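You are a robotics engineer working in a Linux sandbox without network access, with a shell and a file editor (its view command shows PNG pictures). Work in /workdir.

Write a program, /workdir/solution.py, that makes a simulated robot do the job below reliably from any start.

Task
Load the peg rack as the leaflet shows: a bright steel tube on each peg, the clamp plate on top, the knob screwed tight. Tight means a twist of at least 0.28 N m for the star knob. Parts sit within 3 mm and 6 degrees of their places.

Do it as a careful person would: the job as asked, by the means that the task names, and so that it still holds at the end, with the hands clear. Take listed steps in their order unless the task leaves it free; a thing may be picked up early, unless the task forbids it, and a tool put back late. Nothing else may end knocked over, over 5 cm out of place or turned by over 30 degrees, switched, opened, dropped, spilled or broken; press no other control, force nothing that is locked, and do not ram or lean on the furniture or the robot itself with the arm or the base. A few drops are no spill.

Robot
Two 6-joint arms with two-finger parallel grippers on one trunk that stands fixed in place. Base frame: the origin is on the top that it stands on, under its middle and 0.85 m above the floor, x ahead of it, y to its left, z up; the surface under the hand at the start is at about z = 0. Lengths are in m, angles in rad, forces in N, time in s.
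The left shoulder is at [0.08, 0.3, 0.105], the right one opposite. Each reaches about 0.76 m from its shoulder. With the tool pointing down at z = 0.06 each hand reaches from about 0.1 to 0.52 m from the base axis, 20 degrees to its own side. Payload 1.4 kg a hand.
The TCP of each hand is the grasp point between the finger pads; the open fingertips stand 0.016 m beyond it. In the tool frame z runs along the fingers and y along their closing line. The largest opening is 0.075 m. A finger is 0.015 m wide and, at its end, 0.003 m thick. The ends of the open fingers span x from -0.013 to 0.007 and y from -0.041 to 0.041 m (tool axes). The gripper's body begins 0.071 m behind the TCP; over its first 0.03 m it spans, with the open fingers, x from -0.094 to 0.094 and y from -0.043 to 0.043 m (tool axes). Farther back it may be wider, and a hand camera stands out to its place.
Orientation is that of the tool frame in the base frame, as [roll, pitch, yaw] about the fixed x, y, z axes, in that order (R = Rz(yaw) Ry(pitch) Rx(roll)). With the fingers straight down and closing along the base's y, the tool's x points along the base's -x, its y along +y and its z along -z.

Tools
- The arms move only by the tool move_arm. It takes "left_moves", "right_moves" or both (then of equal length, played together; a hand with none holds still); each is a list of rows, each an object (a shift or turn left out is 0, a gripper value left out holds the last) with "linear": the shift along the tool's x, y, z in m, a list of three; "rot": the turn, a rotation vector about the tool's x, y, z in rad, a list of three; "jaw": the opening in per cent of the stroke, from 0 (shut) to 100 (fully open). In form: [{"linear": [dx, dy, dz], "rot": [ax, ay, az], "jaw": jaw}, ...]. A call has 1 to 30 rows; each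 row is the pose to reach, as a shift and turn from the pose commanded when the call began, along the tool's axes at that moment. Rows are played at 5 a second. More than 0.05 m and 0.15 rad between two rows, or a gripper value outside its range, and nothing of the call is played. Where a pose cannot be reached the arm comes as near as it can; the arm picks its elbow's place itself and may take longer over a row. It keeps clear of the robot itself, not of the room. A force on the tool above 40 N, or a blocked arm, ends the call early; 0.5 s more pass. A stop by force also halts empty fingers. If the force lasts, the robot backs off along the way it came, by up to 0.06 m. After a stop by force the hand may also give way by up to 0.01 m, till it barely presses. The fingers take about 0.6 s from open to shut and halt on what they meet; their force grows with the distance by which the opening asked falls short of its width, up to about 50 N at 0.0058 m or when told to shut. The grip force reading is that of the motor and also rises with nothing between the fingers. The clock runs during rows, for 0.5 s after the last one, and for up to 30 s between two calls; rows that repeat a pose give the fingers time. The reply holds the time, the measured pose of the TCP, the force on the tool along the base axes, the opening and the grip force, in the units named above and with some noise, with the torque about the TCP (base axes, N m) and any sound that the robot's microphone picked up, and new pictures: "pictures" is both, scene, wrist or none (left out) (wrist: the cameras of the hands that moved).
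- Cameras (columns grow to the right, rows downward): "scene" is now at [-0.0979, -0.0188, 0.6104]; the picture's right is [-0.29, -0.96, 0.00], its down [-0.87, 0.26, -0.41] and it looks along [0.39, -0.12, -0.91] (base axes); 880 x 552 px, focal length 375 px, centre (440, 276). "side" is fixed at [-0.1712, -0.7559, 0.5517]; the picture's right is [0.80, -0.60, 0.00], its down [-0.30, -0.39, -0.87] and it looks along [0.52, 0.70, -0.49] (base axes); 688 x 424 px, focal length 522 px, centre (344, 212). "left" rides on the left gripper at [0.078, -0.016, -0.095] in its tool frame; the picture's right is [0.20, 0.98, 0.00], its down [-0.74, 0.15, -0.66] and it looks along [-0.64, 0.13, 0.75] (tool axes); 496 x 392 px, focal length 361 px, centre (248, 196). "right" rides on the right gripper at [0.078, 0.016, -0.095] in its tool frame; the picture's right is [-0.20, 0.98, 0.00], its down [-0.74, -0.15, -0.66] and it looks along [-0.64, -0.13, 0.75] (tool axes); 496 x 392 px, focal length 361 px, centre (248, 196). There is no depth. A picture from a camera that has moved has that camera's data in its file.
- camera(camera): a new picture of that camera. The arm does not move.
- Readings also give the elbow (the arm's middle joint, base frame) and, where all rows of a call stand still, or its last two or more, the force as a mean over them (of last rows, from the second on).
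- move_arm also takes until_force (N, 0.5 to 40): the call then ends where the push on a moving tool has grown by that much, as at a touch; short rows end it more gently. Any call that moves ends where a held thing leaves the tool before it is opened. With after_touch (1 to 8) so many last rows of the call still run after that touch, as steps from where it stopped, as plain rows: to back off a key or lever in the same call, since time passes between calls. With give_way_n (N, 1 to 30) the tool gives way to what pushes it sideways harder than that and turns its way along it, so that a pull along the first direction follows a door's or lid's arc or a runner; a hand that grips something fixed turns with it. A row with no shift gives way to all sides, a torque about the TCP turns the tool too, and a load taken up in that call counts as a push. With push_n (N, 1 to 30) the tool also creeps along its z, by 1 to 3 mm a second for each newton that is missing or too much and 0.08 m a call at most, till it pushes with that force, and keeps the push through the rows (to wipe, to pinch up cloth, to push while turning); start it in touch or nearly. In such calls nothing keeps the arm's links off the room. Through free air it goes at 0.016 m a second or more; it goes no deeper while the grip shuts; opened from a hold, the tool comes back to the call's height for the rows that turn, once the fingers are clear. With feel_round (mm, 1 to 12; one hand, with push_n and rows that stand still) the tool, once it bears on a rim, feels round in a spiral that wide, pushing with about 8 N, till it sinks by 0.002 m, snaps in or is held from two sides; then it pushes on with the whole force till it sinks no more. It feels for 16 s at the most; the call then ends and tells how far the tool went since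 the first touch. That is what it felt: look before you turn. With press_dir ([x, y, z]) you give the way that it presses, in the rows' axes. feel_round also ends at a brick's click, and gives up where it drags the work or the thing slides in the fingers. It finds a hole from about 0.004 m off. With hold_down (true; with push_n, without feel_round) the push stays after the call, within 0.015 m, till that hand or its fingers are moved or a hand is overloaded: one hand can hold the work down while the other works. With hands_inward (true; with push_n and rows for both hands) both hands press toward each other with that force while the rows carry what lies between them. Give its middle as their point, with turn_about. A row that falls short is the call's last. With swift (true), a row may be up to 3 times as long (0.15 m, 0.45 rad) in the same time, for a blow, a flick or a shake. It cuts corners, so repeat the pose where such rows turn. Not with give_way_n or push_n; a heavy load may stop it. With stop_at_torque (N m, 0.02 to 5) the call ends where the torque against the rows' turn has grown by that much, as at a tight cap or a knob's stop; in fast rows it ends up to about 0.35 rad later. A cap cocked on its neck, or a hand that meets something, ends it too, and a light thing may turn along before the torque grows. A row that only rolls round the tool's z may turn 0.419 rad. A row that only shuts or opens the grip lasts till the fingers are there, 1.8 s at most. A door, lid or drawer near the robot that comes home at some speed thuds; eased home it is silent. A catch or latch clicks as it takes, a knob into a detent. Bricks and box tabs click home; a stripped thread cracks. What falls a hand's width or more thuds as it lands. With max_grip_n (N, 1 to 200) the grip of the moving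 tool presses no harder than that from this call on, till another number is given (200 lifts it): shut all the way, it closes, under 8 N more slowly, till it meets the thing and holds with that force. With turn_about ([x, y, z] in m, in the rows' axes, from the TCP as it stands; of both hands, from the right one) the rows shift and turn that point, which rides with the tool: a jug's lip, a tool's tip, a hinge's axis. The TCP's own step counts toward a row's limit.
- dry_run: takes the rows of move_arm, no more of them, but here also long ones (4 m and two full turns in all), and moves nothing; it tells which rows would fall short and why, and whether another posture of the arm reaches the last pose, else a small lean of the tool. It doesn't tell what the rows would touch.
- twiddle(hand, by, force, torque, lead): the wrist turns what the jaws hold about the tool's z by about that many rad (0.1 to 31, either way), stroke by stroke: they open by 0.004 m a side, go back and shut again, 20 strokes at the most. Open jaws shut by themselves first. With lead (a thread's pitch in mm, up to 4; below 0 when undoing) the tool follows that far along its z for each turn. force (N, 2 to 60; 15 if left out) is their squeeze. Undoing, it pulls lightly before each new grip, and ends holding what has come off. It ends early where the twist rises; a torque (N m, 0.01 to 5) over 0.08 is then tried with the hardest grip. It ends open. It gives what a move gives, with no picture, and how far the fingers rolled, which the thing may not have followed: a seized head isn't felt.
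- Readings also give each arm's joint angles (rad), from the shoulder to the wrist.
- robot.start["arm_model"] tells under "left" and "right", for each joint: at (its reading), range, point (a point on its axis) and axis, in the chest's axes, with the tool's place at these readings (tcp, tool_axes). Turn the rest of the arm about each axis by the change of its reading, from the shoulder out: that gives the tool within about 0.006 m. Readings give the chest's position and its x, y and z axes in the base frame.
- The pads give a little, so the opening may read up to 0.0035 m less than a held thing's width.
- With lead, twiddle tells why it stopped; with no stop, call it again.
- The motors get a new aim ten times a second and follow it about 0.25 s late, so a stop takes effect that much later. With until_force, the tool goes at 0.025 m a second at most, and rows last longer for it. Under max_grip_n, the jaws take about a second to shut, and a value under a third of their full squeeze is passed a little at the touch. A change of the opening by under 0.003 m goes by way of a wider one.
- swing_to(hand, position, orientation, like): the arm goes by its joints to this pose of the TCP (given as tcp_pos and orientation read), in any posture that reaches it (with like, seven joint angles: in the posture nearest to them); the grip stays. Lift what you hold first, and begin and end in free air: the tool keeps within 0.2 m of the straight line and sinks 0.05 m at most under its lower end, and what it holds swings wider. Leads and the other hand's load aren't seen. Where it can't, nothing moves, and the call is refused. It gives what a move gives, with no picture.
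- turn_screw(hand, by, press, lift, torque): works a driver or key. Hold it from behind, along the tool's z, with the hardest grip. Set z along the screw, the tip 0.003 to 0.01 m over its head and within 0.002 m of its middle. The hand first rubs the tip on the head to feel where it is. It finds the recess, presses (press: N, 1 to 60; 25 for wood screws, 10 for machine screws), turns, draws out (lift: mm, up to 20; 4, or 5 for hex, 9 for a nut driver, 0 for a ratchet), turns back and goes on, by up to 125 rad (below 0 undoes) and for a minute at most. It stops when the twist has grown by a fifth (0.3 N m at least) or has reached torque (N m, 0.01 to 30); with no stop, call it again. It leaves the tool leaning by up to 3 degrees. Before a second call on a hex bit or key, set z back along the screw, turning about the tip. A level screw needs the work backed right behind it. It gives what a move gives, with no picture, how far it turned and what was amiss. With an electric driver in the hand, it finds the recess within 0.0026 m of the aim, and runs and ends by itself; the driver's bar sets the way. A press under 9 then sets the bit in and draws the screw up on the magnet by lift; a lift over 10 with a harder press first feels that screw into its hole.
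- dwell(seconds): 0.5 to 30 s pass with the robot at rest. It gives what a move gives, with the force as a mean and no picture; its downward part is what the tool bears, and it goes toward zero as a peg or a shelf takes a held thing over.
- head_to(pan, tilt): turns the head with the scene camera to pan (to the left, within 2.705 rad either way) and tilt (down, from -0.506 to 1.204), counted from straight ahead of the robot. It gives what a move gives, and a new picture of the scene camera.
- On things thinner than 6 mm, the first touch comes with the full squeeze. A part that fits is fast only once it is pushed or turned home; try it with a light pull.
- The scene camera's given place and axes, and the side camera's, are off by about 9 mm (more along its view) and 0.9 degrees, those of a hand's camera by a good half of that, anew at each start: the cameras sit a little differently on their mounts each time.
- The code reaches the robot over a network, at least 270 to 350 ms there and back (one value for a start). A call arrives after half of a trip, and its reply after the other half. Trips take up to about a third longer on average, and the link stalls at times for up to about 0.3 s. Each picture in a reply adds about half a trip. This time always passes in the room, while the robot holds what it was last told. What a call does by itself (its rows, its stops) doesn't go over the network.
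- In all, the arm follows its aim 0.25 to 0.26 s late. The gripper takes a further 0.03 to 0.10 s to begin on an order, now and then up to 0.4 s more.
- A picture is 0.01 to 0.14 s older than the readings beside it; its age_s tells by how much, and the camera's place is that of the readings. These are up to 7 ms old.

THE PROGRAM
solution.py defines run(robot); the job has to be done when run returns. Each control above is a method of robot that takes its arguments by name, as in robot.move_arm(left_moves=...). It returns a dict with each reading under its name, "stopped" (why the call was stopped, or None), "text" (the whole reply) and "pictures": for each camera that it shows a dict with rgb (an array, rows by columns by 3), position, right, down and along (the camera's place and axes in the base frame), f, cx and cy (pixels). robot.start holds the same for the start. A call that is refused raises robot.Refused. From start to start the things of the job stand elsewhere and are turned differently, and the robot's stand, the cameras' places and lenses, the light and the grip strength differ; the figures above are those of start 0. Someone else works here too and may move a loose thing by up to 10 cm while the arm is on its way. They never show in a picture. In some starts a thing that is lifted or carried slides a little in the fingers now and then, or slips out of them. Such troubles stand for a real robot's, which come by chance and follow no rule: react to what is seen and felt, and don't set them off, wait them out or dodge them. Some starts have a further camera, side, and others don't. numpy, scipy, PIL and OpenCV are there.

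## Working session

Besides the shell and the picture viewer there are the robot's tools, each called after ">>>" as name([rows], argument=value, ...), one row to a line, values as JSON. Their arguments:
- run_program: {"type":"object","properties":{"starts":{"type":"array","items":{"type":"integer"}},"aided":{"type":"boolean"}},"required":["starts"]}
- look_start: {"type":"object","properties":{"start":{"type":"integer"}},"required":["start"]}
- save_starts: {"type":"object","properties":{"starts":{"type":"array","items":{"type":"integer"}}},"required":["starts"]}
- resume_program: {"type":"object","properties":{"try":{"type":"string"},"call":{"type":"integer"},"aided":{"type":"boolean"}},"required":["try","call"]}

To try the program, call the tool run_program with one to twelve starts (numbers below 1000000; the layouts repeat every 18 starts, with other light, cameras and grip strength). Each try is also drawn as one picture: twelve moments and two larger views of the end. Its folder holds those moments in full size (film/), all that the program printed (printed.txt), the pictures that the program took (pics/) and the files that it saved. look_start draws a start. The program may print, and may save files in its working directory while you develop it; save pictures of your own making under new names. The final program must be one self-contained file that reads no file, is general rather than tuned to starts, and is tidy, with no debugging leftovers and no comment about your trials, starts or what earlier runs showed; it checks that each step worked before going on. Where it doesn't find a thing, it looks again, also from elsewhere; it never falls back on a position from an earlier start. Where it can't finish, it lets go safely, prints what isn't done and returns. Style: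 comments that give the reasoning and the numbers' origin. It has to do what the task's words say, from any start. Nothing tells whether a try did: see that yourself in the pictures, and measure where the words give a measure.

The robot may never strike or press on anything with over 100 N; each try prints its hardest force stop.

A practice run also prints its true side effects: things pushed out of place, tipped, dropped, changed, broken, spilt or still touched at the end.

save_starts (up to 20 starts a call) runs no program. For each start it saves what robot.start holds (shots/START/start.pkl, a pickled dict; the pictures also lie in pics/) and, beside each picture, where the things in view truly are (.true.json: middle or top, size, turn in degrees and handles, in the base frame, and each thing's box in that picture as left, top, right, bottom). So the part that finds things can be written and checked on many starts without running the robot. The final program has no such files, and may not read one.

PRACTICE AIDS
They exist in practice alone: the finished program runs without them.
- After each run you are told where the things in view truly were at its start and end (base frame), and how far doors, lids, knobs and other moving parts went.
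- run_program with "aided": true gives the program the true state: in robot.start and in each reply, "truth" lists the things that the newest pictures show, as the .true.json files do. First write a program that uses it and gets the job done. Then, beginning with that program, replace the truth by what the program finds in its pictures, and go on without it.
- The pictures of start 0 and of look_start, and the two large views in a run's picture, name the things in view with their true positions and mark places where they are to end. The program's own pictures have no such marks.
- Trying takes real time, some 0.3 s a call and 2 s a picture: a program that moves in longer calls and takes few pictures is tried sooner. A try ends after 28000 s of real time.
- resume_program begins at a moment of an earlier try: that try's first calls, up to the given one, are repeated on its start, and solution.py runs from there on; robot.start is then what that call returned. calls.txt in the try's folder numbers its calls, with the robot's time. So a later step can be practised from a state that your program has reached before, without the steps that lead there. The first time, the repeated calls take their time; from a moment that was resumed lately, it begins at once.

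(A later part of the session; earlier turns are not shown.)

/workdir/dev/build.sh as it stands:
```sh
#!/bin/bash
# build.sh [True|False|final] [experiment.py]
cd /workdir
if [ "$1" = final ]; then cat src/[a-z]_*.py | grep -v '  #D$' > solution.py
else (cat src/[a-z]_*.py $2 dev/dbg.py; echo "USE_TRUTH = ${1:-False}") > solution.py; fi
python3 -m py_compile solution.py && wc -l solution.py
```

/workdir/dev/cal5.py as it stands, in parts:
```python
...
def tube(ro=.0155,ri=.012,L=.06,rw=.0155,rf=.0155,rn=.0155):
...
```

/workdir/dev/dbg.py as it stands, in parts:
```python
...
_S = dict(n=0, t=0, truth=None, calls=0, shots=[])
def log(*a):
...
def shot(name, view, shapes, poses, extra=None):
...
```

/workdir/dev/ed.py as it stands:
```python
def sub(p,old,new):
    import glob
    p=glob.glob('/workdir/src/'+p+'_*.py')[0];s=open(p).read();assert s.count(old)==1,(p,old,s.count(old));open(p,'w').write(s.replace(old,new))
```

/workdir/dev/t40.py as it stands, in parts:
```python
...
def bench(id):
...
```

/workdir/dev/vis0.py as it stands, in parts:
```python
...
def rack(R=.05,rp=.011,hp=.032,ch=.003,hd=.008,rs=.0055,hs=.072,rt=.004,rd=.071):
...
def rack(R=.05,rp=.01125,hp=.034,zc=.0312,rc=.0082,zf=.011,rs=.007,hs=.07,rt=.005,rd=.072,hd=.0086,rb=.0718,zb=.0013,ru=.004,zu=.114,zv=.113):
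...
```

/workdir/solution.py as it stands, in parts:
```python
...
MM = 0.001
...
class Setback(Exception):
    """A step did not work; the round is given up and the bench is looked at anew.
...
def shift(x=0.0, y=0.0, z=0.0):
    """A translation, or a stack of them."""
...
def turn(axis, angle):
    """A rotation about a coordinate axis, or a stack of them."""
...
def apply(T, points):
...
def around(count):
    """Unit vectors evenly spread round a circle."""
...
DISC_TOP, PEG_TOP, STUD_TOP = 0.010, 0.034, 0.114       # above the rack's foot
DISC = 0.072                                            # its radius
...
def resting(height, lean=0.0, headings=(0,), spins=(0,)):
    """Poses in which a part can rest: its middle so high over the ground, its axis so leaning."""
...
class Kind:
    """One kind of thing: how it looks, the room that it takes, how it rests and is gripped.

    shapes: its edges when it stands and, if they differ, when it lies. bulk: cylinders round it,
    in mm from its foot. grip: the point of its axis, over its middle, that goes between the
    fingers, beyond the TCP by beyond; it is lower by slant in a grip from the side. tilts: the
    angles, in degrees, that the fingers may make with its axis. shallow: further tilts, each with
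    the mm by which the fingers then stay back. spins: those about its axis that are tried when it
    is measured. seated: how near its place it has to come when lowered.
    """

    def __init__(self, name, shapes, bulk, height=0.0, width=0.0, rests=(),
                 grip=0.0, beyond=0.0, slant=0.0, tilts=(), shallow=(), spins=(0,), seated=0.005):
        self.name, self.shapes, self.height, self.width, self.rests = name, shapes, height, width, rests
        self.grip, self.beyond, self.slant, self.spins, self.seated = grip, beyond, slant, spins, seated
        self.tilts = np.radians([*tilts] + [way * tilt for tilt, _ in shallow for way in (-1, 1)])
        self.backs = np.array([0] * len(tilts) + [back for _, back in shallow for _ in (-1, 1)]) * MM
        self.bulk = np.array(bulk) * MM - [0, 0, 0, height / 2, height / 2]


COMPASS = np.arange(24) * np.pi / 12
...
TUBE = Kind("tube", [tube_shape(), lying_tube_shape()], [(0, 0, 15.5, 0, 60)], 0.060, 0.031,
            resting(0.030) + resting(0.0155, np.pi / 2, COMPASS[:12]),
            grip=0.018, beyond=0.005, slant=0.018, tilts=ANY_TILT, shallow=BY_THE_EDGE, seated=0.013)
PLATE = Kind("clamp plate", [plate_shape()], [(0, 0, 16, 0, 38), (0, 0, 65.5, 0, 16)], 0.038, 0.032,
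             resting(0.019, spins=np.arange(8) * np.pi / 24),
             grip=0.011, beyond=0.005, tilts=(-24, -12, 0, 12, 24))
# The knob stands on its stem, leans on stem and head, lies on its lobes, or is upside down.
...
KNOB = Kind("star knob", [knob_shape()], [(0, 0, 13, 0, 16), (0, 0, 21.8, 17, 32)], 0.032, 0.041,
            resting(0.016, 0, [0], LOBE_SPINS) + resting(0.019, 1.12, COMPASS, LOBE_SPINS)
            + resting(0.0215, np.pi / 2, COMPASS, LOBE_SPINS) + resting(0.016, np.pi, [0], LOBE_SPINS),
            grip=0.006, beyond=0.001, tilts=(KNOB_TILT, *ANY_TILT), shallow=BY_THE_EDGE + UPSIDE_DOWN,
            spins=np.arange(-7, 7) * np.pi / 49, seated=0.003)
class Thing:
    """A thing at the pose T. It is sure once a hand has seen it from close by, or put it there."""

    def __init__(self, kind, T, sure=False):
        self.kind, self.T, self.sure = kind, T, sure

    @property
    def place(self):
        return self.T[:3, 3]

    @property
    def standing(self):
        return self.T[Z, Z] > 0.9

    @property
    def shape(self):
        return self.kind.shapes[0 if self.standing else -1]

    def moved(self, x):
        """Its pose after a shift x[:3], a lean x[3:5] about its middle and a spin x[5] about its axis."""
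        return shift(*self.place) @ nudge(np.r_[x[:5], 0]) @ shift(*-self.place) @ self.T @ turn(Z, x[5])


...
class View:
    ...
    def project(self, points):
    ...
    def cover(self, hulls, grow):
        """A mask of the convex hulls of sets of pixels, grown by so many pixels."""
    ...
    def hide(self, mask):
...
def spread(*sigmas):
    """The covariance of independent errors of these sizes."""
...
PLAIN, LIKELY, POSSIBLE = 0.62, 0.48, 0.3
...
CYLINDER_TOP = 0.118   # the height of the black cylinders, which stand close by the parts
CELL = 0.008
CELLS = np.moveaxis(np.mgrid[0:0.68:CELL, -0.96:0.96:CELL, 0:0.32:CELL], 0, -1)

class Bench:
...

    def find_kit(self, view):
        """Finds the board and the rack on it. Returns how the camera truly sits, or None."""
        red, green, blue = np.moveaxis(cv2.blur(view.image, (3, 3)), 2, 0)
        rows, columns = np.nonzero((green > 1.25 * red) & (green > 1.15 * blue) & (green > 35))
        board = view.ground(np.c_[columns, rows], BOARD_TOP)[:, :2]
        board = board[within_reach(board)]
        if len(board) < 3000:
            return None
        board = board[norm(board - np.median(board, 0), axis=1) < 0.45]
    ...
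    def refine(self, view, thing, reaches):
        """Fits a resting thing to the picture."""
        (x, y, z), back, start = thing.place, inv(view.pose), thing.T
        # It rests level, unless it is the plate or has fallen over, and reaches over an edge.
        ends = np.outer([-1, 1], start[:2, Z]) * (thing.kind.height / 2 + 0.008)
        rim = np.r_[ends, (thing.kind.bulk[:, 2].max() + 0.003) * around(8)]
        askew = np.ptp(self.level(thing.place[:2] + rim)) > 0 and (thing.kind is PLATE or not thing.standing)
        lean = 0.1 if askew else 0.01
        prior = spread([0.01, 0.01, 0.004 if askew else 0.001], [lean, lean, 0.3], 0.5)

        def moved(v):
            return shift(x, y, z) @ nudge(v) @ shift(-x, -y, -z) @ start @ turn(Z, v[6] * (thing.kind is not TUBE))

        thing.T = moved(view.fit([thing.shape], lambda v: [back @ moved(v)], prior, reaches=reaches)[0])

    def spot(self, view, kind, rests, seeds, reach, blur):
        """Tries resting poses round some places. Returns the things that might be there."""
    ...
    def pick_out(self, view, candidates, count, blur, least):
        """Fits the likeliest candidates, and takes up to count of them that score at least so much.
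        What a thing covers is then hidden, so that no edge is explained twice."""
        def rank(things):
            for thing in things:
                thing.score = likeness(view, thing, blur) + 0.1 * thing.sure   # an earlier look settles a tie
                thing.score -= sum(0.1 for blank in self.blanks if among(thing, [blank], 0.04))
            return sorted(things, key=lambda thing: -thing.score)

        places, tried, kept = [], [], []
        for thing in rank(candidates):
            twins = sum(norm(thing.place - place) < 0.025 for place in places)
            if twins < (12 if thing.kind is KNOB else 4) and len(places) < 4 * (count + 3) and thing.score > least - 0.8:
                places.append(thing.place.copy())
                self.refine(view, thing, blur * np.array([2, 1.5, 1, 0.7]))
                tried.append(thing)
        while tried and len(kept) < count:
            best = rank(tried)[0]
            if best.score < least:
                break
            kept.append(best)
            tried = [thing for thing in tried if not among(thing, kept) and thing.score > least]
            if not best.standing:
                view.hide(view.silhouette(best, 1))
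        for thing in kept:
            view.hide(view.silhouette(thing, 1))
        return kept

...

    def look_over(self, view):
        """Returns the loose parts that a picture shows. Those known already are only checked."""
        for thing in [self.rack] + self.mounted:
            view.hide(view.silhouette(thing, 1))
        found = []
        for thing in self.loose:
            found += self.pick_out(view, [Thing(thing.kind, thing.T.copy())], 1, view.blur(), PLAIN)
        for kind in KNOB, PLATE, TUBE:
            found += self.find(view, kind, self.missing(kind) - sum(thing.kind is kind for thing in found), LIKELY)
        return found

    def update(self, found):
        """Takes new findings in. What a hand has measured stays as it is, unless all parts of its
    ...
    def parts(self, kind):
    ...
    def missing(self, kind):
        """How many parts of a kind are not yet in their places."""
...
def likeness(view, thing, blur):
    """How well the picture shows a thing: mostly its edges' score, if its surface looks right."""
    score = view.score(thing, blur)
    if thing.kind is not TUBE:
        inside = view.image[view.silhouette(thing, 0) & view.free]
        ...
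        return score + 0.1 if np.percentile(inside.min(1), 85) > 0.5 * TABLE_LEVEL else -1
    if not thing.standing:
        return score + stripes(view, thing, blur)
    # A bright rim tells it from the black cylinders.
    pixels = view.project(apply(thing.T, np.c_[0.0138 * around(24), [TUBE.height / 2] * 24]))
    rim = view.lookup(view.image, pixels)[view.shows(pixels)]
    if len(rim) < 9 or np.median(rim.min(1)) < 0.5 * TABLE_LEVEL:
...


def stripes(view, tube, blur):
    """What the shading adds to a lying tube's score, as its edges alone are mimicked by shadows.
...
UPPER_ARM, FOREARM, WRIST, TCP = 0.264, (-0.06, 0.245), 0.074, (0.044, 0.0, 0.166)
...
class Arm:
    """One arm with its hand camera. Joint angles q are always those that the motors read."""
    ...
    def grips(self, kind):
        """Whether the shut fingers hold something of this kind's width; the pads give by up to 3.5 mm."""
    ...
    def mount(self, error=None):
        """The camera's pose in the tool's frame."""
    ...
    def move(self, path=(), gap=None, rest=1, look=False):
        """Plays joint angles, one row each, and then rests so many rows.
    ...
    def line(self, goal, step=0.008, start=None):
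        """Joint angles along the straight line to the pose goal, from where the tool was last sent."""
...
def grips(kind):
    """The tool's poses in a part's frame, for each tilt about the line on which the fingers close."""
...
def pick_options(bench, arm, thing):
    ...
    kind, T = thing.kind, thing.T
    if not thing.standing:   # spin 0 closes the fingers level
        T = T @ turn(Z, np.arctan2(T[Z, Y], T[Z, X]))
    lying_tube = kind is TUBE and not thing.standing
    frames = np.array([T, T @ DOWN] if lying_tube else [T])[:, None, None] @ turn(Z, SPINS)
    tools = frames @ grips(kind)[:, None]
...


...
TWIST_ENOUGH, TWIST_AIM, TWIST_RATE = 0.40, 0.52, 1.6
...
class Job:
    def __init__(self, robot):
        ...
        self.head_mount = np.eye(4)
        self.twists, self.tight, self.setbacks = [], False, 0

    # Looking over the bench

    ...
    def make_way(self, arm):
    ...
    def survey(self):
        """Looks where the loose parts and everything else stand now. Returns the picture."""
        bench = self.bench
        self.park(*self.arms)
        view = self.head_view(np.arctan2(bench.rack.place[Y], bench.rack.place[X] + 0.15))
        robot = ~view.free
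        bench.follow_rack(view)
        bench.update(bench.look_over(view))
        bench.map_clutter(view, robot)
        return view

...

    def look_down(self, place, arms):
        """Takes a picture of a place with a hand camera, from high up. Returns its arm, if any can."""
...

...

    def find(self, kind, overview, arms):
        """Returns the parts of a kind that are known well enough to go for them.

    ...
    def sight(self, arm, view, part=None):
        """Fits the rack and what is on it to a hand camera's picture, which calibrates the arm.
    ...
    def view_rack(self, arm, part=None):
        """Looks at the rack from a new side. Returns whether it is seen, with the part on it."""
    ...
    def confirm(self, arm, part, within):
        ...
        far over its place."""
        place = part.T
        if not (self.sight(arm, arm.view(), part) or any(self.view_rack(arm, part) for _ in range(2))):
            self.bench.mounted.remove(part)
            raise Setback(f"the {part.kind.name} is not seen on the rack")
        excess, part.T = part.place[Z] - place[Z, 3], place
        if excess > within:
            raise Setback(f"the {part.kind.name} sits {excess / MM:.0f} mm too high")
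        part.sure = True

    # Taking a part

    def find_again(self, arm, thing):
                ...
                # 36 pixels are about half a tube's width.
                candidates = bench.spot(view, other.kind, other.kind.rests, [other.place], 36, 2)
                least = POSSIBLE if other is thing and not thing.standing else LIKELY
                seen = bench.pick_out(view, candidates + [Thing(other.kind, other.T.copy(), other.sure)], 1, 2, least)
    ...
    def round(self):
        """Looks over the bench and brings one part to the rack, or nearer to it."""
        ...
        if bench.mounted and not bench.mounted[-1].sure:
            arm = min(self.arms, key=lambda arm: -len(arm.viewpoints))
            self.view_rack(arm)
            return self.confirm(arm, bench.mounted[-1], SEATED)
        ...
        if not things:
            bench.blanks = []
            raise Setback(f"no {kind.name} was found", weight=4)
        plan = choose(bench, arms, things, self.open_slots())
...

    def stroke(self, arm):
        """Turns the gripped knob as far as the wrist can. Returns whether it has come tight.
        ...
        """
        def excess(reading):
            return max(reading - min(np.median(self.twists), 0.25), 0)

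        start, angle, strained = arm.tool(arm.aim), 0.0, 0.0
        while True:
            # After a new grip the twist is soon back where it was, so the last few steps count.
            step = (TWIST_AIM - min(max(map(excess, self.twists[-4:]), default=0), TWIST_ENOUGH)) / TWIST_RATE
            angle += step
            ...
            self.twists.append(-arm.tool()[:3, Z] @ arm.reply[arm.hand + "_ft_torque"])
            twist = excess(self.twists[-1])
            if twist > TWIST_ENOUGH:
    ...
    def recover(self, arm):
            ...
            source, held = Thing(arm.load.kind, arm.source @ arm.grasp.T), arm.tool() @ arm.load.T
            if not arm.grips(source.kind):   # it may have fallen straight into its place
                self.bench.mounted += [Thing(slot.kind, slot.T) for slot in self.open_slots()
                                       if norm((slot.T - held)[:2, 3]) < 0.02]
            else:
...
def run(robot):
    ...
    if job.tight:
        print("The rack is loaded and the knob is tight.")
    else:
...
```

```bash
cd /workdir/dev; python3 - <<'E'
from ed import sub
sub('b','''    shapes: its edges when it stands and, if they differ, when it lies. bulk: cylinders round it,
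    in mm from its foot. grip: the point of its axis, over its middle, that goes between the
    fingers, beyond the TCP by beyond; it is lower by slant in a grip from the side. tilts: the
    angles, in degrees, that the fingers may make with its axis. shallow: further tilts, each with
    the mm by which the fingers then stay back. spins: those about its axis that are tried when it
    is measured. seated: how near its place it has to come when lowered.
    """

    def __init__(self, name, shapes, bulk, height=0.0, width=0.0, rests=(),
                 grip=0.0, beyond=0.0, slant=0.0, tilts=(), shallow=(), spins=(0,), seated=0.005):
        self.name, self.shapes, self.height, self.width, self.rests = name, shapes, height, width, rests
''','''    shapes: its edges when it stands and, if they differ, when it lies. bulk: cylinders round it,
    in mm from its foot. rests: its poses on the ground; perches: about those in which it may catch
    when it falls on the rack. grip: the point of its axis, over its middle, that goes between the
    fingers, beyond the TCP by beyond; it is lower by slant in a grip from the side. tilts: the
    angles, in degrees, that the fingers may make with its axis. shallow: further tilts, each with
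    the mm by which the fingers then stay back. spins: those about its axis that are tried when it
    is measured. seated: how near its place it has to come when lowered.
    """

    def __init__(self, name, shapes, bulk, height=0.0, width=0.0, rests=(), perches=(),
                 grip=0.0, beyond=0.0, slant=0.0, tilts=(), shallow=(), spins=(0,), seated=0.005):
        self.name, self.shapes, self.height, self.width = name, shapes, height, width
        self.rests, self.perches = rests, perches
''')
sub('b','''            resting(0.030) + resting(0.0155, np.pi / 2, COMPASS[:12]),
''','''            resting(0.030) + resting(0.0155, np.pi / 2, COMPASS[:12]),
            [perch for lean in (0.25, 0.55, 0.9, 1.4) for perch in resting(0.04, lean, COMPASS[::2])],
''')
sub('b','''             resting(0.019, spins=np.arange(8) * np.pi / 24),
''','''             resting(0.019, spins=PAD_SPINS),
             [perch for lean in (0.1, 0.4, 0.7) for perch in resting(0.078 + 0.04 * lean, lean, COMPASS[::2], PAD_SPINS)],
''')
sub('b','''PLATE = Kind(''','''PAD_SPINS = np.arange(8) * np.pi / 24
PLATE = Kind(''')
sub('b','''    @property
    def shape(self):
        return self.kind.shapes[0 if self.standing else -1]
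''','''    @property
    def lying(self):
        return self.T[Z, Z] < 0.5

    @property
    def shape(self):
        return self.kind.shapes[-1 if self.lying else 0]
''')
sub('d','''    def find_kit(self, view):''','''    def caught(self, thing):
        """Whether a loose thing sits on the rack, higher than if it lay on its disc."""
        x, y, z = thing.place - self.rack.place
        return np.hypot(x, y) < DISC + 0.01 and z > PEG_TOP - 0.005 and bool(thing.kind.perches)

    def find_kit(self, view):''')
sub('d','''        prior = spread([0.01, 0.01, 0.004 if askew else 0.001], [lean, lean, 0.3], 0.5)
''','''        prior = spread([0.01, 0.01, 0.004 if askew else 0.001], [lean, lean, 0.3], 0.5)
        if self.caught(thing):
            prior, reaches = spread([0.01] * 3, [0.3] * 3, 0.5), np.r_[2 * reaches[:2], reaches]
''')
sub('d','''            if twins < (12 if thing.kind is KNOB else 4) and len(places) < 4 * (count + 3) and thing.score > least - 0.8:
''','''            many_ways = thing.kind is KNOB or self.caught(thing)
            if twins < (12 if many_ways else 4) and len(places) < 4 * (count + 3) and thing.score > least - 0.8:
''')
sub('d','''    def look_over(self, view):''','''    def find_caught(self, view, kind):
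        """Looks in a close picture for a part that has fallen on the rack."""
        if kind is TUBE:
            view.hide(view.cover([view.project(apply(tube.T, TUBE_RIM)) for tube in self.mounted], 4))
        # The plate is so wide that it can only catch near the stud.
        seeds = self.rack.place[:2] + (0.045 * around(6) if kind is TUBE else np.zeros((1, 2)))
        found = self.pick_out(view, self.spot(view, kind, kind.perches, seeds, 60, 2), 1, 2, LIKELY)
        return [thing for thing in found if self.caught(thing)]

    def look_over(self, view):''')
sub('d','''    if not thing.standing:
        return score + stripes(view, thing, blur)
    # A bright rim tells it from the black cylinders.
    pixels = view.project(apply(thing.T, np.c_[0.0138 * around(24), [TUBE.height / 2] * 24]))
''','''    if thing.lying:
        return score + stripes(view, thing, blur)
    # A bright rim tells it from the black cylinders.
    pixels = view.project(apply(thing.T, TUBE_RIM))
''')
sub('d','''CELL = 0.008
''','''TUBE_RIM = np.c_[0.0138 * around(24), [TUBE.height / 2] * 24]   # midway between bore and flank
CELL = 0.008
''')
sub('f','''    if not thing.standing:   # spin 0 closes the fingers level
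        T = T @ turn(Z, np.arctan2(T[Z, Y], T[Z, X]))
    lying_tube = kind is TUBE and not thing.standing
''','''    if thing.lying:   # spin 0 closes the fingers level
        T = T @ turn(Z, np.arctan2(T[Z, Y], T[Z, X]))
    lying_tube = kind is TUBE and thing.lying
''')
sub('g','''                candidates = bench.spot(view, other.kind, other.kind.rests, [other.place], 36, 2)
''','''                rests = other.kind.perches if bench.caught(other) else other.kind.rests
                candidates = bench.spot(view, other.kind, rests, [other.place], 36, 2)
''')
sub('g','''    def find(self, kind, overview, arms):''','''    def search_rack(self, kind):
        """Looks from several sides for a part that has fallen on the rack and caught there."""
        arm, self.fallen = self.main_arm(), False
        self.make_way(arm)
        for _ in range(3):
            self.view_rack(arm)
            view = arm.view()
            found = self.bench.find_caught(view, kind)
            log('caught',[((t.place-self.bench.rack.place*[1,1,0]).round(3),t.T[:3,2].round(2),round(t.score,2)) for t in found])  #D
            shot('caught',view,[t.shape for t in found],[inv(view.pose)@t.T for t in found],(arm.mount(),arm.gap,arm.q,Thing(kind,np.eye(4)),self.bench.board,self.bench.mounted,self.bench.rack))  #D
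            if found:
                return self.bench.loose.append(Thing(kind, found[0].T, sure=True))

    def find(self, kind, overview, arms):''')
sub('g','''        bench = self.bench
        ready = [thing for thing in bench.parts(kind) if thing.sure or (thing.standing and kind is not KNOB)]
        if ready:
            return ready
''','''        bench = self.bench
        if self.fallen and kind.perches and len(bench.parts(kind)) < bench.missing(kind):
            self.search_rack(kind)
        ready = [thing for thing in bench.parts(kind) if thing.sure or (thing.standing and kind is not KNOB)]
        if ready:   # one that has caught on the rack is in the way of the others
            return [thing for thing in ready if bench.caught(thing)] or ready
''')
sub('g','''    def look_down(self, place, arms):''','''    def main_arm(self):
        """The arm that has seen the most of the rack."""
        return max(self.arms, key=lambda arm: len(arm.viewpoints))

    def look_down(self, place, arms):''')
sub('g','''            arm = min(self.arms, key=lambda arm: -len(arm.viewpoints))
''','''            arm = self.main_arm()
''')
sub('g','''        self.twists, self.tight, self.setbacks = [], False, 0
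''','''        self.twists, self.tight, self.setbacks = [], False, 0
        self.fallen = False   # whether a part has got lost since the rack was last searched
''')
sub('g','''        place = part.T
        if not (self.sight(arm, arm.view(), part) or any(self.view_rack(arm, part) for _ in range(2))):
            self.bench.mounted.remove(part)
            raise Setback(f"the {part.kind.name} is not seen on the rack")
        log('seated',((part.T-place)[:3,3]*1000).round(1))  #D
        excess, part.T = part.place[Z] - place[Z, 3], place
        if excess > within:
            raise Setback(f"the {part.kind.name} sits {excess / MM:.0f} mm too high")
        part.sure = True
''','''        place = part.T
        seen = self.sight(arm, arm.view(), part) or any(self.view_rack(arm, part) for _ in range(2))
        log('seated' if seen else 'unseen',((part.T-place)[:3,3]*1000).round(1))  #D
        excess, part.T = part.place[Z] - place[Z, 3], place
        part.sure = seen and excess < within
        if not part.sure:
            if not seen or part.kind is not KNOB:   # the knob may be screwed on further
                self.bench.mounted.remove(part)
                self.fallen = True
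            raise Setback(f"the {part.kind.name} " + (f"sits {excess / MM:.0f} mm high" if seen else "is not in its place"))
''')
sub('g','''            if not arm.grips(source.kind):   # it may have fallen straight into its place
''','''            if not arm.grips(source.kind):   # it may have fallen straight into its place
                self.fallen = True
''')
sub('g','''            bench.blanks = []
''','''            bench.blanks, self.fallen = [], True
''')
sub('g','''        print("The rack is loaded and the knob is tight.")''','''        print(f"The rack is loaded and the knob is tight, at {job.twist():.2f} N m.")''')
sub('g','''    def stroke(self, arm):''','''    def twist(self, last=1):
        """The most that the knob has held against the wrist in the last so many steps.

        It runs free in most steps, so their median is the joint's own friction."""
        return max(max(self.twists[-last:]) - min(np.median(self.twists), 0.25), 0) if self.twists else 0

    def stroke(self, arm):''')
sub('g','''        def excess(reading):
            return max(reading - min(np.median(self.twists), 0.25), 0)

''','')
sub('g','min(max(map(excess, self.twists[-4:]), default=0), TWIST_ENOUGH)','min(self.twist(4), TWIST_ENOUGH)')
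sub('g','twist = excess(self.twists[-1])','twist = self.twist()')
E
cat > ex9.py <<'E'

_X=dict(rng=None,kinds=[],arm=None,slot=None,n=0)
_put=Job.put
def put(job,plan):
    if _X["rng"] is None: _X["rng"]=np.random.default_rng(int(abs(job.robot.start["head pan, tilt"][0])*1e4+job.robot.start["head pan, tilt"][1]*1e3))
    k=plan.thing.kind;r=_X["rng"];n=_X["kinds"].count(k);m=len(job.bench.mounted)
    go=plan.slot.on_rack and not job.bench.caught(plan.thing) and ((k is TUBE and n<NT and m>=(0,2,3,4,5)[n]) or (k is PLATE and n<NP))
    _X.update(arm=plan.arm if go else None,n=0)
    if k is KNOB or _S['t']>2600: raise KeyError('end of test')
    return _put(job,plan)
Job.put=put
_settle=Arm.settle
def settle(arm,goal,*a,**k):
    _settle(arm,goal,*a,**k)
    if arm is _X["arm"] and arm.load:
        r=_X["rng"];kind=arm.load.kind;d=r.uniform(.005,.010);t=r.uniform(0,7);_X["arm"]=None;_X["kinds"].append(kind)
        arm.move(arm.line(shift(d*np.cos(t),d*np.sin(t),0)@goal));arm.move(gap=kind.width+.012,rest=4)
        log("DROP",kind.name,round(d,4));raise Setback("test drop")
Arm.settle=settle
_round=Job.round
def rnd(job):
    if _S['t']>2200: raise KeyError('end of test')
    return _round(job)
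Job.round=rnd
NT,NP=4,1
E
cd ..; sed -i 's/if \x27 DROP \x27 in l or/if \x27 DROP \x27 in l or/' dev/drops.py; dev/build.sh False; cat dev/ex9.py >> solution.py; python3 -c "import solution"
```

```text
2147 solution.py
```

```bash
cd /workdir/dev; python3 - <<'E'
from ed import sub
sub('f','    if thing.lying:   # spin 0 closes','    if not thing.standing and kind is not PLATE:   # spin 0 closes')
E
cd ..; dev/build.sh False; cat dev/ex9.py >> solution.py; python3 -c "import solution"
```

```text
2147 solution.py
```

>>> run_program(starts=[2016,2018,2022,2030], aided=true)

```text
start 2016: the program ran to its end; ended at 1735 s after 501 calls; force stops 0; side effects: none; picture: runs/031_start2016/film.png
truly, at the start (base frame, m): bright tube middle [0.406, 0.294, 0.016], turned 98.0 degrees; bright tube middle [0.349, 0.134, 0.042], turned 24.0 degrees; bright tube middle [0.404, 0.192, 0.03], turned -31.0 degrees; bright tube middle [0.136, -0.126, 0.03], turned -39.0 degrees; bright tube middle [0.253, 0.265, 0.042], turned -19.0 degrees; bright tube middle [0.173, 0.014, 0.03], turned -85.0 degrees; clamp plate middle [0.275, -0.2, 0.031], turned -70.0 degrees; star knob middle [0.163, -0.373, 0.016], turned 125.0 degrees; black cylinder middle [0.461, -0.136, 0.059], turned 58.0 degrees; black cylinder middle [0.41, -0.083, 0.059], turned 21.0 degrees; black cylinder middle [0.512, -0.081, 0.059], turned 95.0 degrees; emergency stop button middle [0.287, 0.536, 0.145], slid to 0.0 (shut 0.0, open 0.005); black cylinder middle [0.563, 0.078, 0.059], turned -90.0 degrees; black cylinder middle [0.46, -0.03, 0.059], turned -16.0 degrees; black cylinder middle [0.509, 0.024, 0.059], turned -53.0 degrees; bath rack leaflet middle [0.707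, -0.264, 0.133], turned -92.0 degrees
truly, at the end (base frame, m): bright tube middle [0.318, -0.055, 0.052], turned 22.0 degrees; bright tube middle [0.275, 0.021, 0.052], turned 10.0 degrees; bright tube middle [0.318, -0.005, 0.052], turned -83.0 degrees; bright tube middle [0.276, -0.08, 0.052], turned -62.0 degrees; bright tube middle [0.231, -0.056, 0.053], turned -90.0 degrees; bright tube middle [0.232, -0.006, 0.052], turned -104.0 degrees; clamp plate middle [0.259, -0.036, 0.127], turned -42.0 degrees; star knob middle [0.163, -0.373, 0.016], turned 125.0 degrees
truly, parts that move: emergency stop button slides from 0 (shut) to 5 (open) mm: 0 at the start, 0 to 0 on the way, 0 at the end; loose back film margin turns from -100 (shut) to 100 (open) degrees: -0 at the start, -0 to -0 on the way, -0 at the end; loose front film margin turns from -100 (shut) to 100 (open) degrees: 0.1 at the start, 0.1 to 0.1 on the way, 0.1 at the end
Setback: test drop
Setback: test drop
Setback: test drop
Setback: the tube is not in its place
Setback: test drop
Setback: the tube is not in its place
Setback: the left arm was stopped: stopped in row 13 (left hand): the held thing left the tool; the commanded pose is now the measured one
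Setback: the tube is not in its place
Setback: the clamp plate cannot be gripped as it lies
Setback: test drop
Setback: the clamp plate is not in its place
Setback: no hand can bring the clamp plate to the rack
Setback: no hand can bring the clamp plate to the rack
Setback: no clamp plate was found
Not done: the knob is not tight. Not on the rack: 1 clamp plate, 1 star knob

start 2018: the program ran to its end; ended at 698 s after 190 calls; force stops 0; side effects: none; picture: runs/031_start2018/film.png
truly, at the start (base frame, m): bright tube middle [0.357, 0.02, 0.016], turned 92.0 degrees; bright tube middle [0.325, 0.161, 0.03], turned 47.0 degrees; bright tube middle [0.263, 0.021, 0.042], turned 66.0 degrees; bright tube middle [0.25, 0.237, 0.03], turned 39.0 degrees; bright tube middle [0.175, -0.017, 0.042], turned 134.0 degrees; bright tube middle [0.128, 0.053, 0.03], turned -16.0 degrees; clamp plate middle [0.262, -0.292, 0.031], turned 6.0 degrees; star knob middle [0.232, -0.413, 0.028], turned 12.0 degrees; black cylinder middle [0.411, -0.236, 0.059], turned 58.0 degrees; black cylinder middle [0.36, -0.183, 0.059], turned 21.0 degrees; black cylinder middle [0.462, -0.181, 0.059], turned 95.0 degrees; black cylinder middle [0.41, -0.13, 0.059], turned -16.0 degrees; peg rack middle [0.225, -0.13, 0.069], turned -90.0 degrees; green kit board middle [0.225, -0.13, 0.006], turned -90.0 degrees; red fixture board middle [0.428, 0.494, 0.072], turned -88.0 degrees; teach pendant middle [0.329, 0.522, 0.101], turned -90.0 degrees
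truly, at the end (base frame, m): bright tube middle [0.357, 0.02, 0.016], turned 92.0 degrees; bright tube middle [0.217, -0.091, 0.065], turned 13.0 degrees; bright tube middle [0.182, -0.156, 0.052], turned 66.0 degrees; bright tube middle [0.269, 0.234, 0.03], turned 32.0 degrees; bright tube middle [0.181, -0.105, 0.052], turned 171.0 degrees; bright tube middle [0.268, -0.105, 0.052], turned 169.0 degrees; clamp plate middle [0.262, -0.292, 0.031], turned 6.0 degrees; star knob middle [0.232, -0.413, 0.028], turned 12.0 degrees
truly, parts that move: emergency stop button slides from 0 (shut) to 5 (open) mm: 0 at the start, 0 to 0 on the way, 0 at the end; loose back film margin turns from -100 (shut) to 100 (open) degrees: -0 at the start, -0 to -0 on the way, -0 at the end; loose front film margin turns from -100 (shut) to 100 (open) degrees: 0.1 at the start, 0.1 to 0.1 on the way, 0.1 at the end
Setback: test drop
Setback: the tube is not in its place
Setback: the tube is not as it was seen
Setback: no clear way for the left arm
Setback: no clear way for the left arm
Setback: no clear way for the left arm
Setback: no clear way for the left arm
Setback: no clear way for the left arm
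Setback: test drop
Setback: test drop
Setback: the tube is not in its place
Setback: the tube is not as it was seen
Setback: the tube is not as it was seen
Setback: the tube cannot be gripped as it lies
Setback: no hand can bring the tube to the rack
Setback: the left hand is held up
Setback: no clear way for the left arm
Setback: no clear way for the left arm
Setback: no clear way for the left arm
Not done: the knob is not tight. Not on the rack: 3 tube, 1 clamp plate, 1 star knob

start 2022: the program ran to its end; ended at 1029 s after 309 calls; force stops 0; side effects: bath knob is still touched; picture: runs/031_start2022/film.png
truly, at the start (base frame, m): bright tube middle [0.201, 0.509, 0.03], turned -89.0 degrees; bright tube middle [0.151, 0.458, 0.03], turned -58.0 degrees; bright tube middle [0.383, 0.242, 0.03], turned -112.0 degrees; bright tube middle [0.324, 0.358, 0.042], turned 62.0 degrees; bright tube middle [0.287, 0.538, 0.03], turned 158.0 degrees; bright tube middle [0.309, 0.445, 0.042], turned -134.0 degrees; clamp plate middle [0.164, -0.002, 0.026], turned 130.0 degrees; star knob middle [0.209, -0.183, 0.016], turned -3.0 degrees; black cylinder middle [0.509, 0.224, 0.059], turned -53.0 degrees; black cylinder middle [0.46, 0.17, 0.059], turned -16.0 degrees; black cylinder middle [0.563, 0.278, 0.059], turned -90.0 degrees; black cylinder middle [0.41, 0.117, 0.059], turned 21.0 degrees; peg rack middle [0.275, 0.17, 0.069], turned -90.0 degrees; green kit board middle [0.275, 0.17, 0.006], turned -90.0 degrees; black cylinder middle [0.512, 0.119, 0.059], turned 95.0 degrees; black cylinder middle [0.461, 0.064, 0.059], turned 58.0 degrees
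truly, at the end (base frame, m): bright tube middle [0.275, 0.121, 0.052], turned 171.0 degrees; bright tube middle [0.318, 0.146, 0.052], turned -156.0 degrees; bright tube middle [0.318, 0.195, 0.052], turned -123.0 degrees; bright tube middle [0.274, 0.22, 0.052], turned 31.0 degrees; bright tube middle [0.232, 0.145, 0.052], turned 31.0 degrees; bright tube middle [0.232, 0.196, 0.052], turned 32.0 degrees; clamp plate middle [0.275, 0.17, 0.091], turned 150.0 degrees; star knob middle [0.207, -0.185, 0.056], turned -3.0 degrees; black cylinder middle [0.461, 0.064, 0.059], turned 58.0 degrees; black cylinder middle [0.41, 0.117, 0.059], turned 21.0 degrees; peg rack middle [0.275, 0.17, 0.069], turned -90.0 degrees; green kit board middle [0.275, 0.17, 0.006], turned -90.0 degrees; black cylinder middle [0.512, 0.119, 0.059], turned 95.0 degrees; black cylinder middle [0.46, 0.17, 0.059], turned -16.0 degrees
truly, parts that move: loose back film margin turns from -100 (shut) to 100 (open) degrees: -0 at the start, -0 to -0 on the way, -0 at the end; emergency stop button slides from 0 (shut) to 5 (open) mm: 0 at the start, 0 to 0 on the way, 0 at the end; loose front film margin turns from -100 (shut) to 100 (open) degrees: 0.1 at the start, 0.1 to 0.1 on the way, 0.1 at the end
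Setback: test drop
Setback: test drop
Setback: the tube is not in its place
Setback: test drop
Setback: the tube is not in its place
Setback: test drop
Setback: test drop
Setback: the clamp plate is not in its place

    step(*arguments)
    ~~~~^^^^^^^^^^^^
  File "solution.py", line 2170, in rnd
    return _round(job)
  File "solution.py", line 1904, in round
    self.put(self.take(plan))
    ~~~~~~~~^^^^^^^^^^^^^^^^^
  File "solution.py", line 2156, in put
    if k is KNOB or _S['t']>2600: raise KeyError('end of test')
                                  ^^^^^^^^^^^^^^^^^^^^^^^^^^^^^
KeyError: 'end of test'

start 2030: the program ran to its end; ended at 1221 s after 374 calls; force stops 0; side effects: bath knob is still touched; picture: runs/031_start2030/film.png
truly, at the start (base frame, m): bright tube middle [0.161, 0.185, 0.042], turned 16.0 degrees; bright tube middle [0.363, 0.209, 0.03], turned -57.0 degrees; bright tube middle [0.128, 0.176, 0.03], turned 161.0 degrees; bright tube middle [0.27, 0.439, 0.016], turned 179.0 degrees; bright tube middle [0.175, 0.406, 0.03], turned -100.0 degrees; bright tube middle [0.302, 0.315, 0.042], turned 2.0 degrees; clamp plate middle [0.278, -0.239, 0.026], turned 87.0 degrees; star knob middle [0.111, -0.106, 0.016], turned 10.0 degrees; black cylinder middle [0.513, 0.178, 0.059], turned -90.0 degrees; black cylinder middle [0.459, 0.124, 0.059], turned -53.0 degrees; black cylinder middle [0.41, 0.07, 0.059], turned -16.0 degrees; black cylinder middle [0.411, -0.036, 0.059], turned 58.0 degrees; black cylinder middle [0.36, 0.017, 0.059], turned 21.0 degrees; black cylinder middle [0.462, 0.019, 0.059], turned 95.0 degrees; peg rack middle [0.225, 0.07, 0.069], turned -90.0 degrees; green kit board middle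 [0.225, 0.07, 0.006], turned -90.0 degrees
truly, at the end (base frame, m): bright tube middle [0.225, 0.12, 0.052], turned 34.0 degrees; bright tube middle [0.182, 0.095, 0.052], turned -120.0 degrees; bright tube middle [0.269, 0.095, 0.052], turned -125.0 degrees; bright tube middle [0.268, 0.045, 0.052], turned 169.0 degrees; bright tube middle [0.182, 0.046, 0.052], turned 161.0 degrees; bright tube middle [0.225, 0.02, 0.052], turned -39.0 degrees; clamp plate middle [0.225, 0.071, 0.091], turned 149.0 degrees; star knob middle [0.111, -0.105, 0.049], turned 9.0 degrees; peg rack middle [0.225, 0.07, 0.069], turned -90.0 degrees; green kit board middle [0.225, 0.07, 0.006], turned -90.0 degrees; black cylinder middle [0.36, 0.017, 0.059], turned 21.0 degrees; black cylinder middle [0.411, -0.036, 0.059], turned 58.0 degrees; black cylinder middle [0.41, 0.07, 0.059], turned -16.0 degrees; black cylinder middle [0.462, 0.019, 0.059], turned 95.0 degrees; black cylinder middle [0.459, 0.124, 0.059], turned -53.0 degrees
truly, parts that move: loose back film margin turns from -100 (shut) to 100 (open) degrees: -0 at the start, -0 to -0 on the way, -0 at the end; emergency stop button slides from 0 (shut) to 5 (open) mm: 0 at the start, 0 to 0 on the way, 0 at the end; loose front film margin turns from -100 (shut) to 100 (open) degrees: 0.1 at the start, 0.1 to 0.1 on the way, 0.1 at the end
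Setback: test drop
Setback: the tube is not in its place
Setback: the tube is not as it was seen
Setback: the left arm was stopped: stopped in row 1 (left hand): the held thing left the tool; the commanded pose is now the measured one
Setback: test drop
Setback: the tube is not in its place
Setback: test drop
Setback: the tube is not in its place
Setback: test drop
Setback: the tube is not in its place
Setback: test drop

    step(*arguments)
    ~~~~^^^^^^^^^^^^
  File "solution.py", line 2170, in rnd
    return _round(job)
  File "solution.py", line 1904, in round
    self.put(self.take(plan))
    ~~~~~~~~^^^^^^^^^^^^^^^^^
  File "solution.py", line 2156, in put
    if k is KNOB or _S['t']>2600: raise KeyError('end of test')
                                  ^^^^^^^^^^^^^^^^^^^^^^^^^^^^^
KeyError: 'end of test'
```

```bash
cd /workdir; python3 dev/drops.py 031 | uniq | cut -c1-150; cat > dev/K <<'E'
#!/bin/bash
cd /workdir; grep -E "caught|PLAN|SETBACK|DROP|again True|replan|grip " runs/$1/log.txt | sed 's/  */ /g; s/array//g; s/\[ /[/g' | awk '/caught/{on=1} on{print} /grip /{on=0}' | cut -c1-${2:-135}
E
chmod +x dev/K; for s in 2016 2022 2030; do echo == $s; dev/K 031_start$s; done
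```

```text
031 2016 22 test dt 14 [-42  22 103] [('tube', -43, 24, 52, 0)]
031 2016 71 test dt 15 [ -1 -54  98] [('tube', 1, -50, 52, 0)]
031 2016 95 test dt 15 [-48 -27 112] [('tube', -101, -34, 23, 104)]
031 2016 186 test dt 14 [ 41  21 104] [('tube', 32, 10, 64, 143)]
031 2016 289 REAL dt 5 [ 46   1 182] [('tube', 20, 96, 42, 180)]
031 2016 343 test dt 16 [ -5 -10 156] [('late', -16, -6, 127, 41)]
031 2018 23 test dt 14 [  1  46 108] [('tube', 1, 39, 66, 22)]
031 2018 111 test dt 19 [ 49  26 104] [('tube', 43, 25, 52, 0)]
031 2018 134 test dt 16 [ -5  35 111] [('tube', -8, 40, 66, 25)]
031 2022 23 test dt 14 [ 47  28 102] [('tube', 43, 25, 52, 0)]
031 2022 63 test dt 16 [  3 -62 105] [('tube', -31, -87, 33, 101)]
031 2022 109 test dt 19 [-41 -15 105] [('tube', -45, -11, 65, 27)]
031 2022 159 test dt 20 [-34 -34 105] [('tube', -43, -25, 52, 0)]
031 2022 246 test dt 15 [  9  -9 159] [('late', -1, -4, 129, 33)]
031 2030 22 test dt 15 [41 30 98] [('tube', 35, 28, 67, 18)]
031 2030 73 REAL dt 3 [ 41 157 107] [('tube', 42, 153, 42, 0)]
031 2030 109 test dt 17 [-45 -19 103] [('tube', -139, 98, 16, 90)]
031 2030 157 test dt 18 [ 39 -30 106] [('tube', 36, -29, 67, 17)]
031 2030 237 test dt 17 [  3  42 100] [('tube', -6, 46, 65, 165)]
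031 2030 350 test dt 17 [ 12 -11 157] [('late', 0, 1, 91, 0)]
== 2016
202 657 caught [(([0.03 , 0.007, 0.064]), ([-0.4 , -0.41, 0.82]), 0.7)]
202 657 PLAN tube left [0.31 -0.027 0.064] [-0.4 -0.4 0.8] -> False [0.28 0.105 0.042] [0. 0. 1.] (2.83, 0.76, 0.18, 50) [-0.69 0.52 1.
206 677 again True [(0.96, ([1.7, 2. , 0.1]), ([-0.37, -0.47, 0.8 ]))]
206 677 replan (3.35, 1.27, 0.18, 50) [0. -2. 18. 30. -27. -107.]
208 682 again True [(1.0, ([1. , -0.8, 0.3]), ([-0.37, -0.47, 0.8 ]))]
208 682 replan (3.11, 1.03, 0.18, 50) [0. -1. -0. -6. -4. 9.]
213 692 grip 0.0308 49.6
358 1127 caught [(([-0.019, -0.005, 0.126]), ([-0.66, -0.06, 0.75]), 0.81)]
358 1127 SETBACK no hand can bring the clamp plate to the rack
426 1411 SETBACK no hand can bring the clamp plate to the rack
498 1725 SETBACK no clamp plate was found
== 2022
126 417 caught [(([-0.045, -0.011, 0.067]), ([-0.04, 0.46, 0.89]), 0.91)]
126 417 PLAN tube left [0.231 0.162 0.067] [-0. 0.5 0.9] -> True [0.32 0.148 0.052] [0. 0. 1.] (2.27, 1.06, 1.16, 0) [-0.46 -0.56 2.23 
128 430 again True [(0.91, ([1.6, -0.4, -0.5]), ([-0.04, 0.46, 0.89]))]
128 430 replan (2.32, 1.1, 1.16, 0) [-1. 2. 16. -13. -1. -2.]
129 433 again True [(0.91, ([-0.3, -0.6, 0.1]), ([-0.04, 0.46, 0.89]))]
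129 433 replan (2.64, 1.42, 1.16, 0) [-1. -0. -1. -2. 2. 3.]
132 440 grip 0.0312 59.9
262 878 caught []
264 890 caught [(([-0.001, -0.004, 0.129]), ([-0.07, -0.54, 0.84]), 0.77)]
264 890 PLAN clamp plate right [0.276 0.17 0.129] [-0.1 -0.5 0.8] -> False [0.277 -0.026 0.031] [0. 0. 1.] (4.21, 1.05, 0.0, 0) [1.05 0
267 906 again True [(0.8, ([-1.9, 1.3, 0.6]), ([-0.07, -0.55, 0.83]))]
267 906 replan (4.35, 1.18, 0.0, 0) [-1. 2. 18. 5. -8. -3.]
269 912 again True [(0.81, ([0.2, 0. , -0.9]), ([-0.07, -0.55, 0.83]))]
269 912 replan (4.42, 1.25, 0.0, 0) [-0. -1. -0. -2. -0. 3.]
272 918 grip 0.0312 60.2
== 2030
253 846 caught [(([-0.028, 0.042, 0.049]), ([0.29, 0.02, 0.96]), 0.92)]
253 846 PLAN tube right [0.201 0.118 0.049] [0.3 0. 1. ] -> True [0.272 0.052 0.052] [0. 0. 1.] (2.25, 1.3, 0.88, -18) [1.09 0.7 0.91 1
258 870 again True [(0.91, ([19. , 4. , 15.4]), ([-0.21, -0.13, 0.97]))]
258 870 replan (3.85, 2.92, 0.89, -9) [-1. 7. 6. 340. -202. -270.]
259 876 again True [(0.95, ([1.8, -0.4, 0.7]), ([-0.22, -0.13, 0.97]))]
259 876 replan (1.7, 0.78, 0.89, -9) [-1. -2. 14. 0. -11. -2.]
260 879 again True [(0.94, ([1.7, -0.4, 0. ]), ([-0.22, -0.14, 0.97]))]
260 879 replan (1.8, 0.88, 0.89, -9) [0. -2. 2. 1. 0. 4.]
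265 890 grip 0.0313 52.4
```

```bash
cd /workdir; grep -E "caught|PLAN|SETBACK|DROP|again True|replan|grip |route.* -0" runs/031_start2018/log.txt | sed 's/  */ /g; s/array//g; s/\[ /[/g' | cut -c1-200 | tail -n +7
```

```text
 23 88 DROP tube 0.0086
 23 88 SETBACK test drop
 32 124 SETBACK the tube is not in its place
 38 145 caught [(([0.02 , 0.036, 0.058]), ([-0.42, -0.22, 0.88]), 0.93)]
 41 156 route left 7 -0.0001 5.54
 46 183 PLAN tube left [0.245 -0.097 0.058] [-0.4 -0.2 0.9] -> True [0.182 -0.108 0.052] [0. 0. 1.] (1.58, 0.49, 0.96, 18) [-1.17 0.47 1.21 1.34 -0.2 -1.97] [-1.52 0.52 1.28 1.28 -0.32 1.63]
 47 188 again True [(0.95, ([-17.8, 3.3, 8.1]), ([0.04, -0.37, 0.93]))]
 47 188 SETBACK the tube is not as it was seen
 48 191 route left 7 -0.0039 4.96
 48 191 SETBACK no clear way for the left arm
 49 194 route left 7 -0.0045 5.13
 49 194 SETBACK no clear way for the left arm
 50 196 route left 7 -0.005 5.74
 50 196 SETBACK no clear way for the left arm
 51 199 route left 7 -0.0031 5.47
 51 199 SETBACK no clear way for the left arm
 52 201 route left 7 -0.0032 5.87
 52 201 SETBACK no clear way for the left arm
 53 204 route left 7 -0.0021 5.48
 57 221 PLAN tube right [0.227 -0.093 0.067] [0. -0.4 0.9] -> True [0.182 -0.108 0.052] [0. 0. 1.] (0.92, 0.73, 0.14, 0) [0.76 -0.21 1.96 1.15 -0.31 -1.02] [1.2 -0.21 2.06 1.29 -0.01 -1.81]
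 59 231 again True [(0.68, ([1.5, -0.5, 1.3]), ([0.04, -0.37, 0.93]))]
 59 231 replan (1.06, 0.86, 0.14, 0) [-1. -2. 14. 4. -14. -7.]
 60 234 again True [(0.53, ([-0.7, 3. , -2.1]), ([0.04, -0.39, 0.92]))]
 60 234 replan (1.17, 0.97, 0.14, 0) [-2. 1. 3. 8. -14. -5.]
 63 241 grip 0.0309 57.2
 76 277 PLAN tube right [0.263 0.018 0.042] [-0. 0. 1.] -> True [0.182 -0.158 0.052] [0. 0. 1.] (0.7, 0.35, 0.3, 0) [1.12 0.36 1.42 1.35 -0.01 -1.89] [1.09 -0.39 2.18 1.34 -0.01 -1.92]
 79 289 again True [(0.87, ([0. , 0.1, -0.1]), ([0., -0., 1.]))]
 79 289 replan (0.73, 0.39, 0.3, 0) [1. -2. 17. 12. 0. 4.]
 81 294 again True [(0.96, ([0.2, 0.6, -0.1]), ([0. , -0.01, 1. ]))]
 81 294 replan (0.9, 0.56, 0.3, 0) [1. 0. -0. 3. 2. 11.]
 84 300 grip 0.031 56.4
 98 338 PLAN tube right [0.128 0.051 0.03 ] [0. 0. 1.] -> True [0.269 -0.108 0.052] [0. 0. 1.] (0.82, 0.35, 0.37, 0) [1.5 0.28 1.56 1.29 -0.01 -1.87] [0.68 0.2 1.65 1.29 -0.01 0.46]
101 350 again True [(0.8, ([-1. , 1. , -0.2]), ([0.01, -0. , 1. ]))]
101 350 replan (0.99, 0.52, 0.37, 0) [-1. -3. 18. 12. -9. 54.]
102 352 again True [(0.92, ([0. , 0.6, -0.3]), ([0.01, -0. , 1. ]))]
102 352 replan (1.12, 0.65, 0.37, 0) [-1. 0. 2. -5. -9. 20.]
105 358 grip 0.0308 57.0
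111 378 DROP tube 0.0066
111 378 SETBACK test drop
120 411 PLAN tube left [0.327 0.158 0.031] [-0. 0. 1.] -> True [0.226 -0.083 0.052] [0. 0. 1.] (1.38, 0.26, 1.06, 0) [-0.63 0.09 1.81 1.21 0.01 1.45] [-1.28 0.57 1.12 1.41 -0. 1.51]
121 413 route left 7 -0.0004 9.28
124 430 again True [(0.83, ([0.7, 3.2, -0.2]), ([-0. , -0.01, 1. ]))]
124 430 replan (1.48, 0.36, 1.06, 0) [2. 0. 17. 15. 19. 5.]
125 432 again True [(0.89, ([-0.2, -2. , 0.3]), ([-0.01, -0.01, 1. ]))]
125 432 replan (1.64, 0.52, 1.06, 0) [-2. 0. 0. -0. 6. 36.]
128 438 grip 0.0312 56.8
134 454 DROP tube 0.0088
134 454 SETBACK test drop
135 456 route left 7 -0.0026 5.99
144 495 SETBACK the tube is not in its place
150 515 caught [(([-0.02 , 0.053, 0.065]), ([0.18, -0.62, 0.76]), 0.71)]
150 515 PLAN tube right [0.205 -0.08 0.065] [0.2 -0.6 0.8] -> True [0.225 -0.183 0.052] [0. 0. 1.] (3.68, 2.55, 1.01, 9) [0.59 -0.09 1.95 1.2 -0.58 -0.8 ] [0.3 -0.39 2.23 1.27 -0.16 1.81]
151 527 again True [(0.86, ([14. , -10.3, 0.8]), ([-0.26, -0.34, 0.9 ]))]
151 527 SETBACK the tube is not as it was seen
154 538 PLAN tube right [0.219 -0.091 0.066] [-0.3 -0.3 0.9] -> True [0.225 -0.183 0.052] [0. 0. 1.] (4.1, 2.6, 1.37, 18) [0.97 -0.03 1.79 1.25 0.03 -0.11] [0.18 -0.5 2.35 1.2 -0.3 1.89]
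156 552 again True [(0.88, ([3.7, 1. , 1.2]), ([-0.44, -0.34, 0.83]))]
156 552 SETBACK the tube is not as it was seen
159 562 PLAN tube left [0.223 -0.09 0.067] [-0.4 -0.3 0.8] -> False [0.225 0.007 0.042] [0. 0. 1.] (5.11, 1.97, 0.35, -59) [-1.11 0.2 1.62 0.89 0.32 1.04] [-1.35 -0.29 2.45 0.11 -0.69 -0.53]
162 582 again True [(0.78, ([-11.2, -13.6, -2.6]), ([0.52, 0.85, 0.09]))]
162 582 replan (8.58, 5.64, 0.21, 50) [7. -2. 26. -11. -133. -57.]
163 585 again True [(0.61, ([-2. , -4.8, -9. ]), ([-0.52, -0.83, 0.22]))]
163 585 SETBACK the tube cannot be gripped as it lies
165 590 route left 7 -0.0011 5.36
168 602 SETBACK no hand can bring the tube to the rack
169 611 PLAN tube left [0.252 0.235 0.03 ] [-0. 0. 1.] -> True [0.226 -0.083 0.052] [0. 0. 1.] (2.47, 1.07, 1.27, 0) [-0.32 -0.12 2.02 1.21 0.01 0.02] [-1.28 0.57 1.12 1.42 -0. 1.51]
172 632 again True [(0.78, ([-0.6, 2.3, -0.3]), ([-0.01, -0. , 1. ]))]
172 632 replan (2.87, 1.47, 1.27, 0) [-1. 0. 16. -11. -9. -74.]
173 635 again True [(0.92, ([1.2, 0. , -0.6]), ([-0.01, -0.01, 1. ]))]
173 635 replan (3.01, 1.61, 1.27, 0) [-0. 0. 1. -10. 0. -42.]
176 641 grip 0.0313 57.6
180 656 SETBACK the left hand is held up
185 676 route left 7 -0.0045 5.63
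185 676 SETBACK no clear way for the left arm
186 679 route left 7 -0.006 6.36
186 679 SETBACK no clear way for the left arm
187 682 route left 7 -0.0043 6.67
187 682 SETBACK no clear way for the left arm
188 684 route left 7 -0.0026 6.88
```

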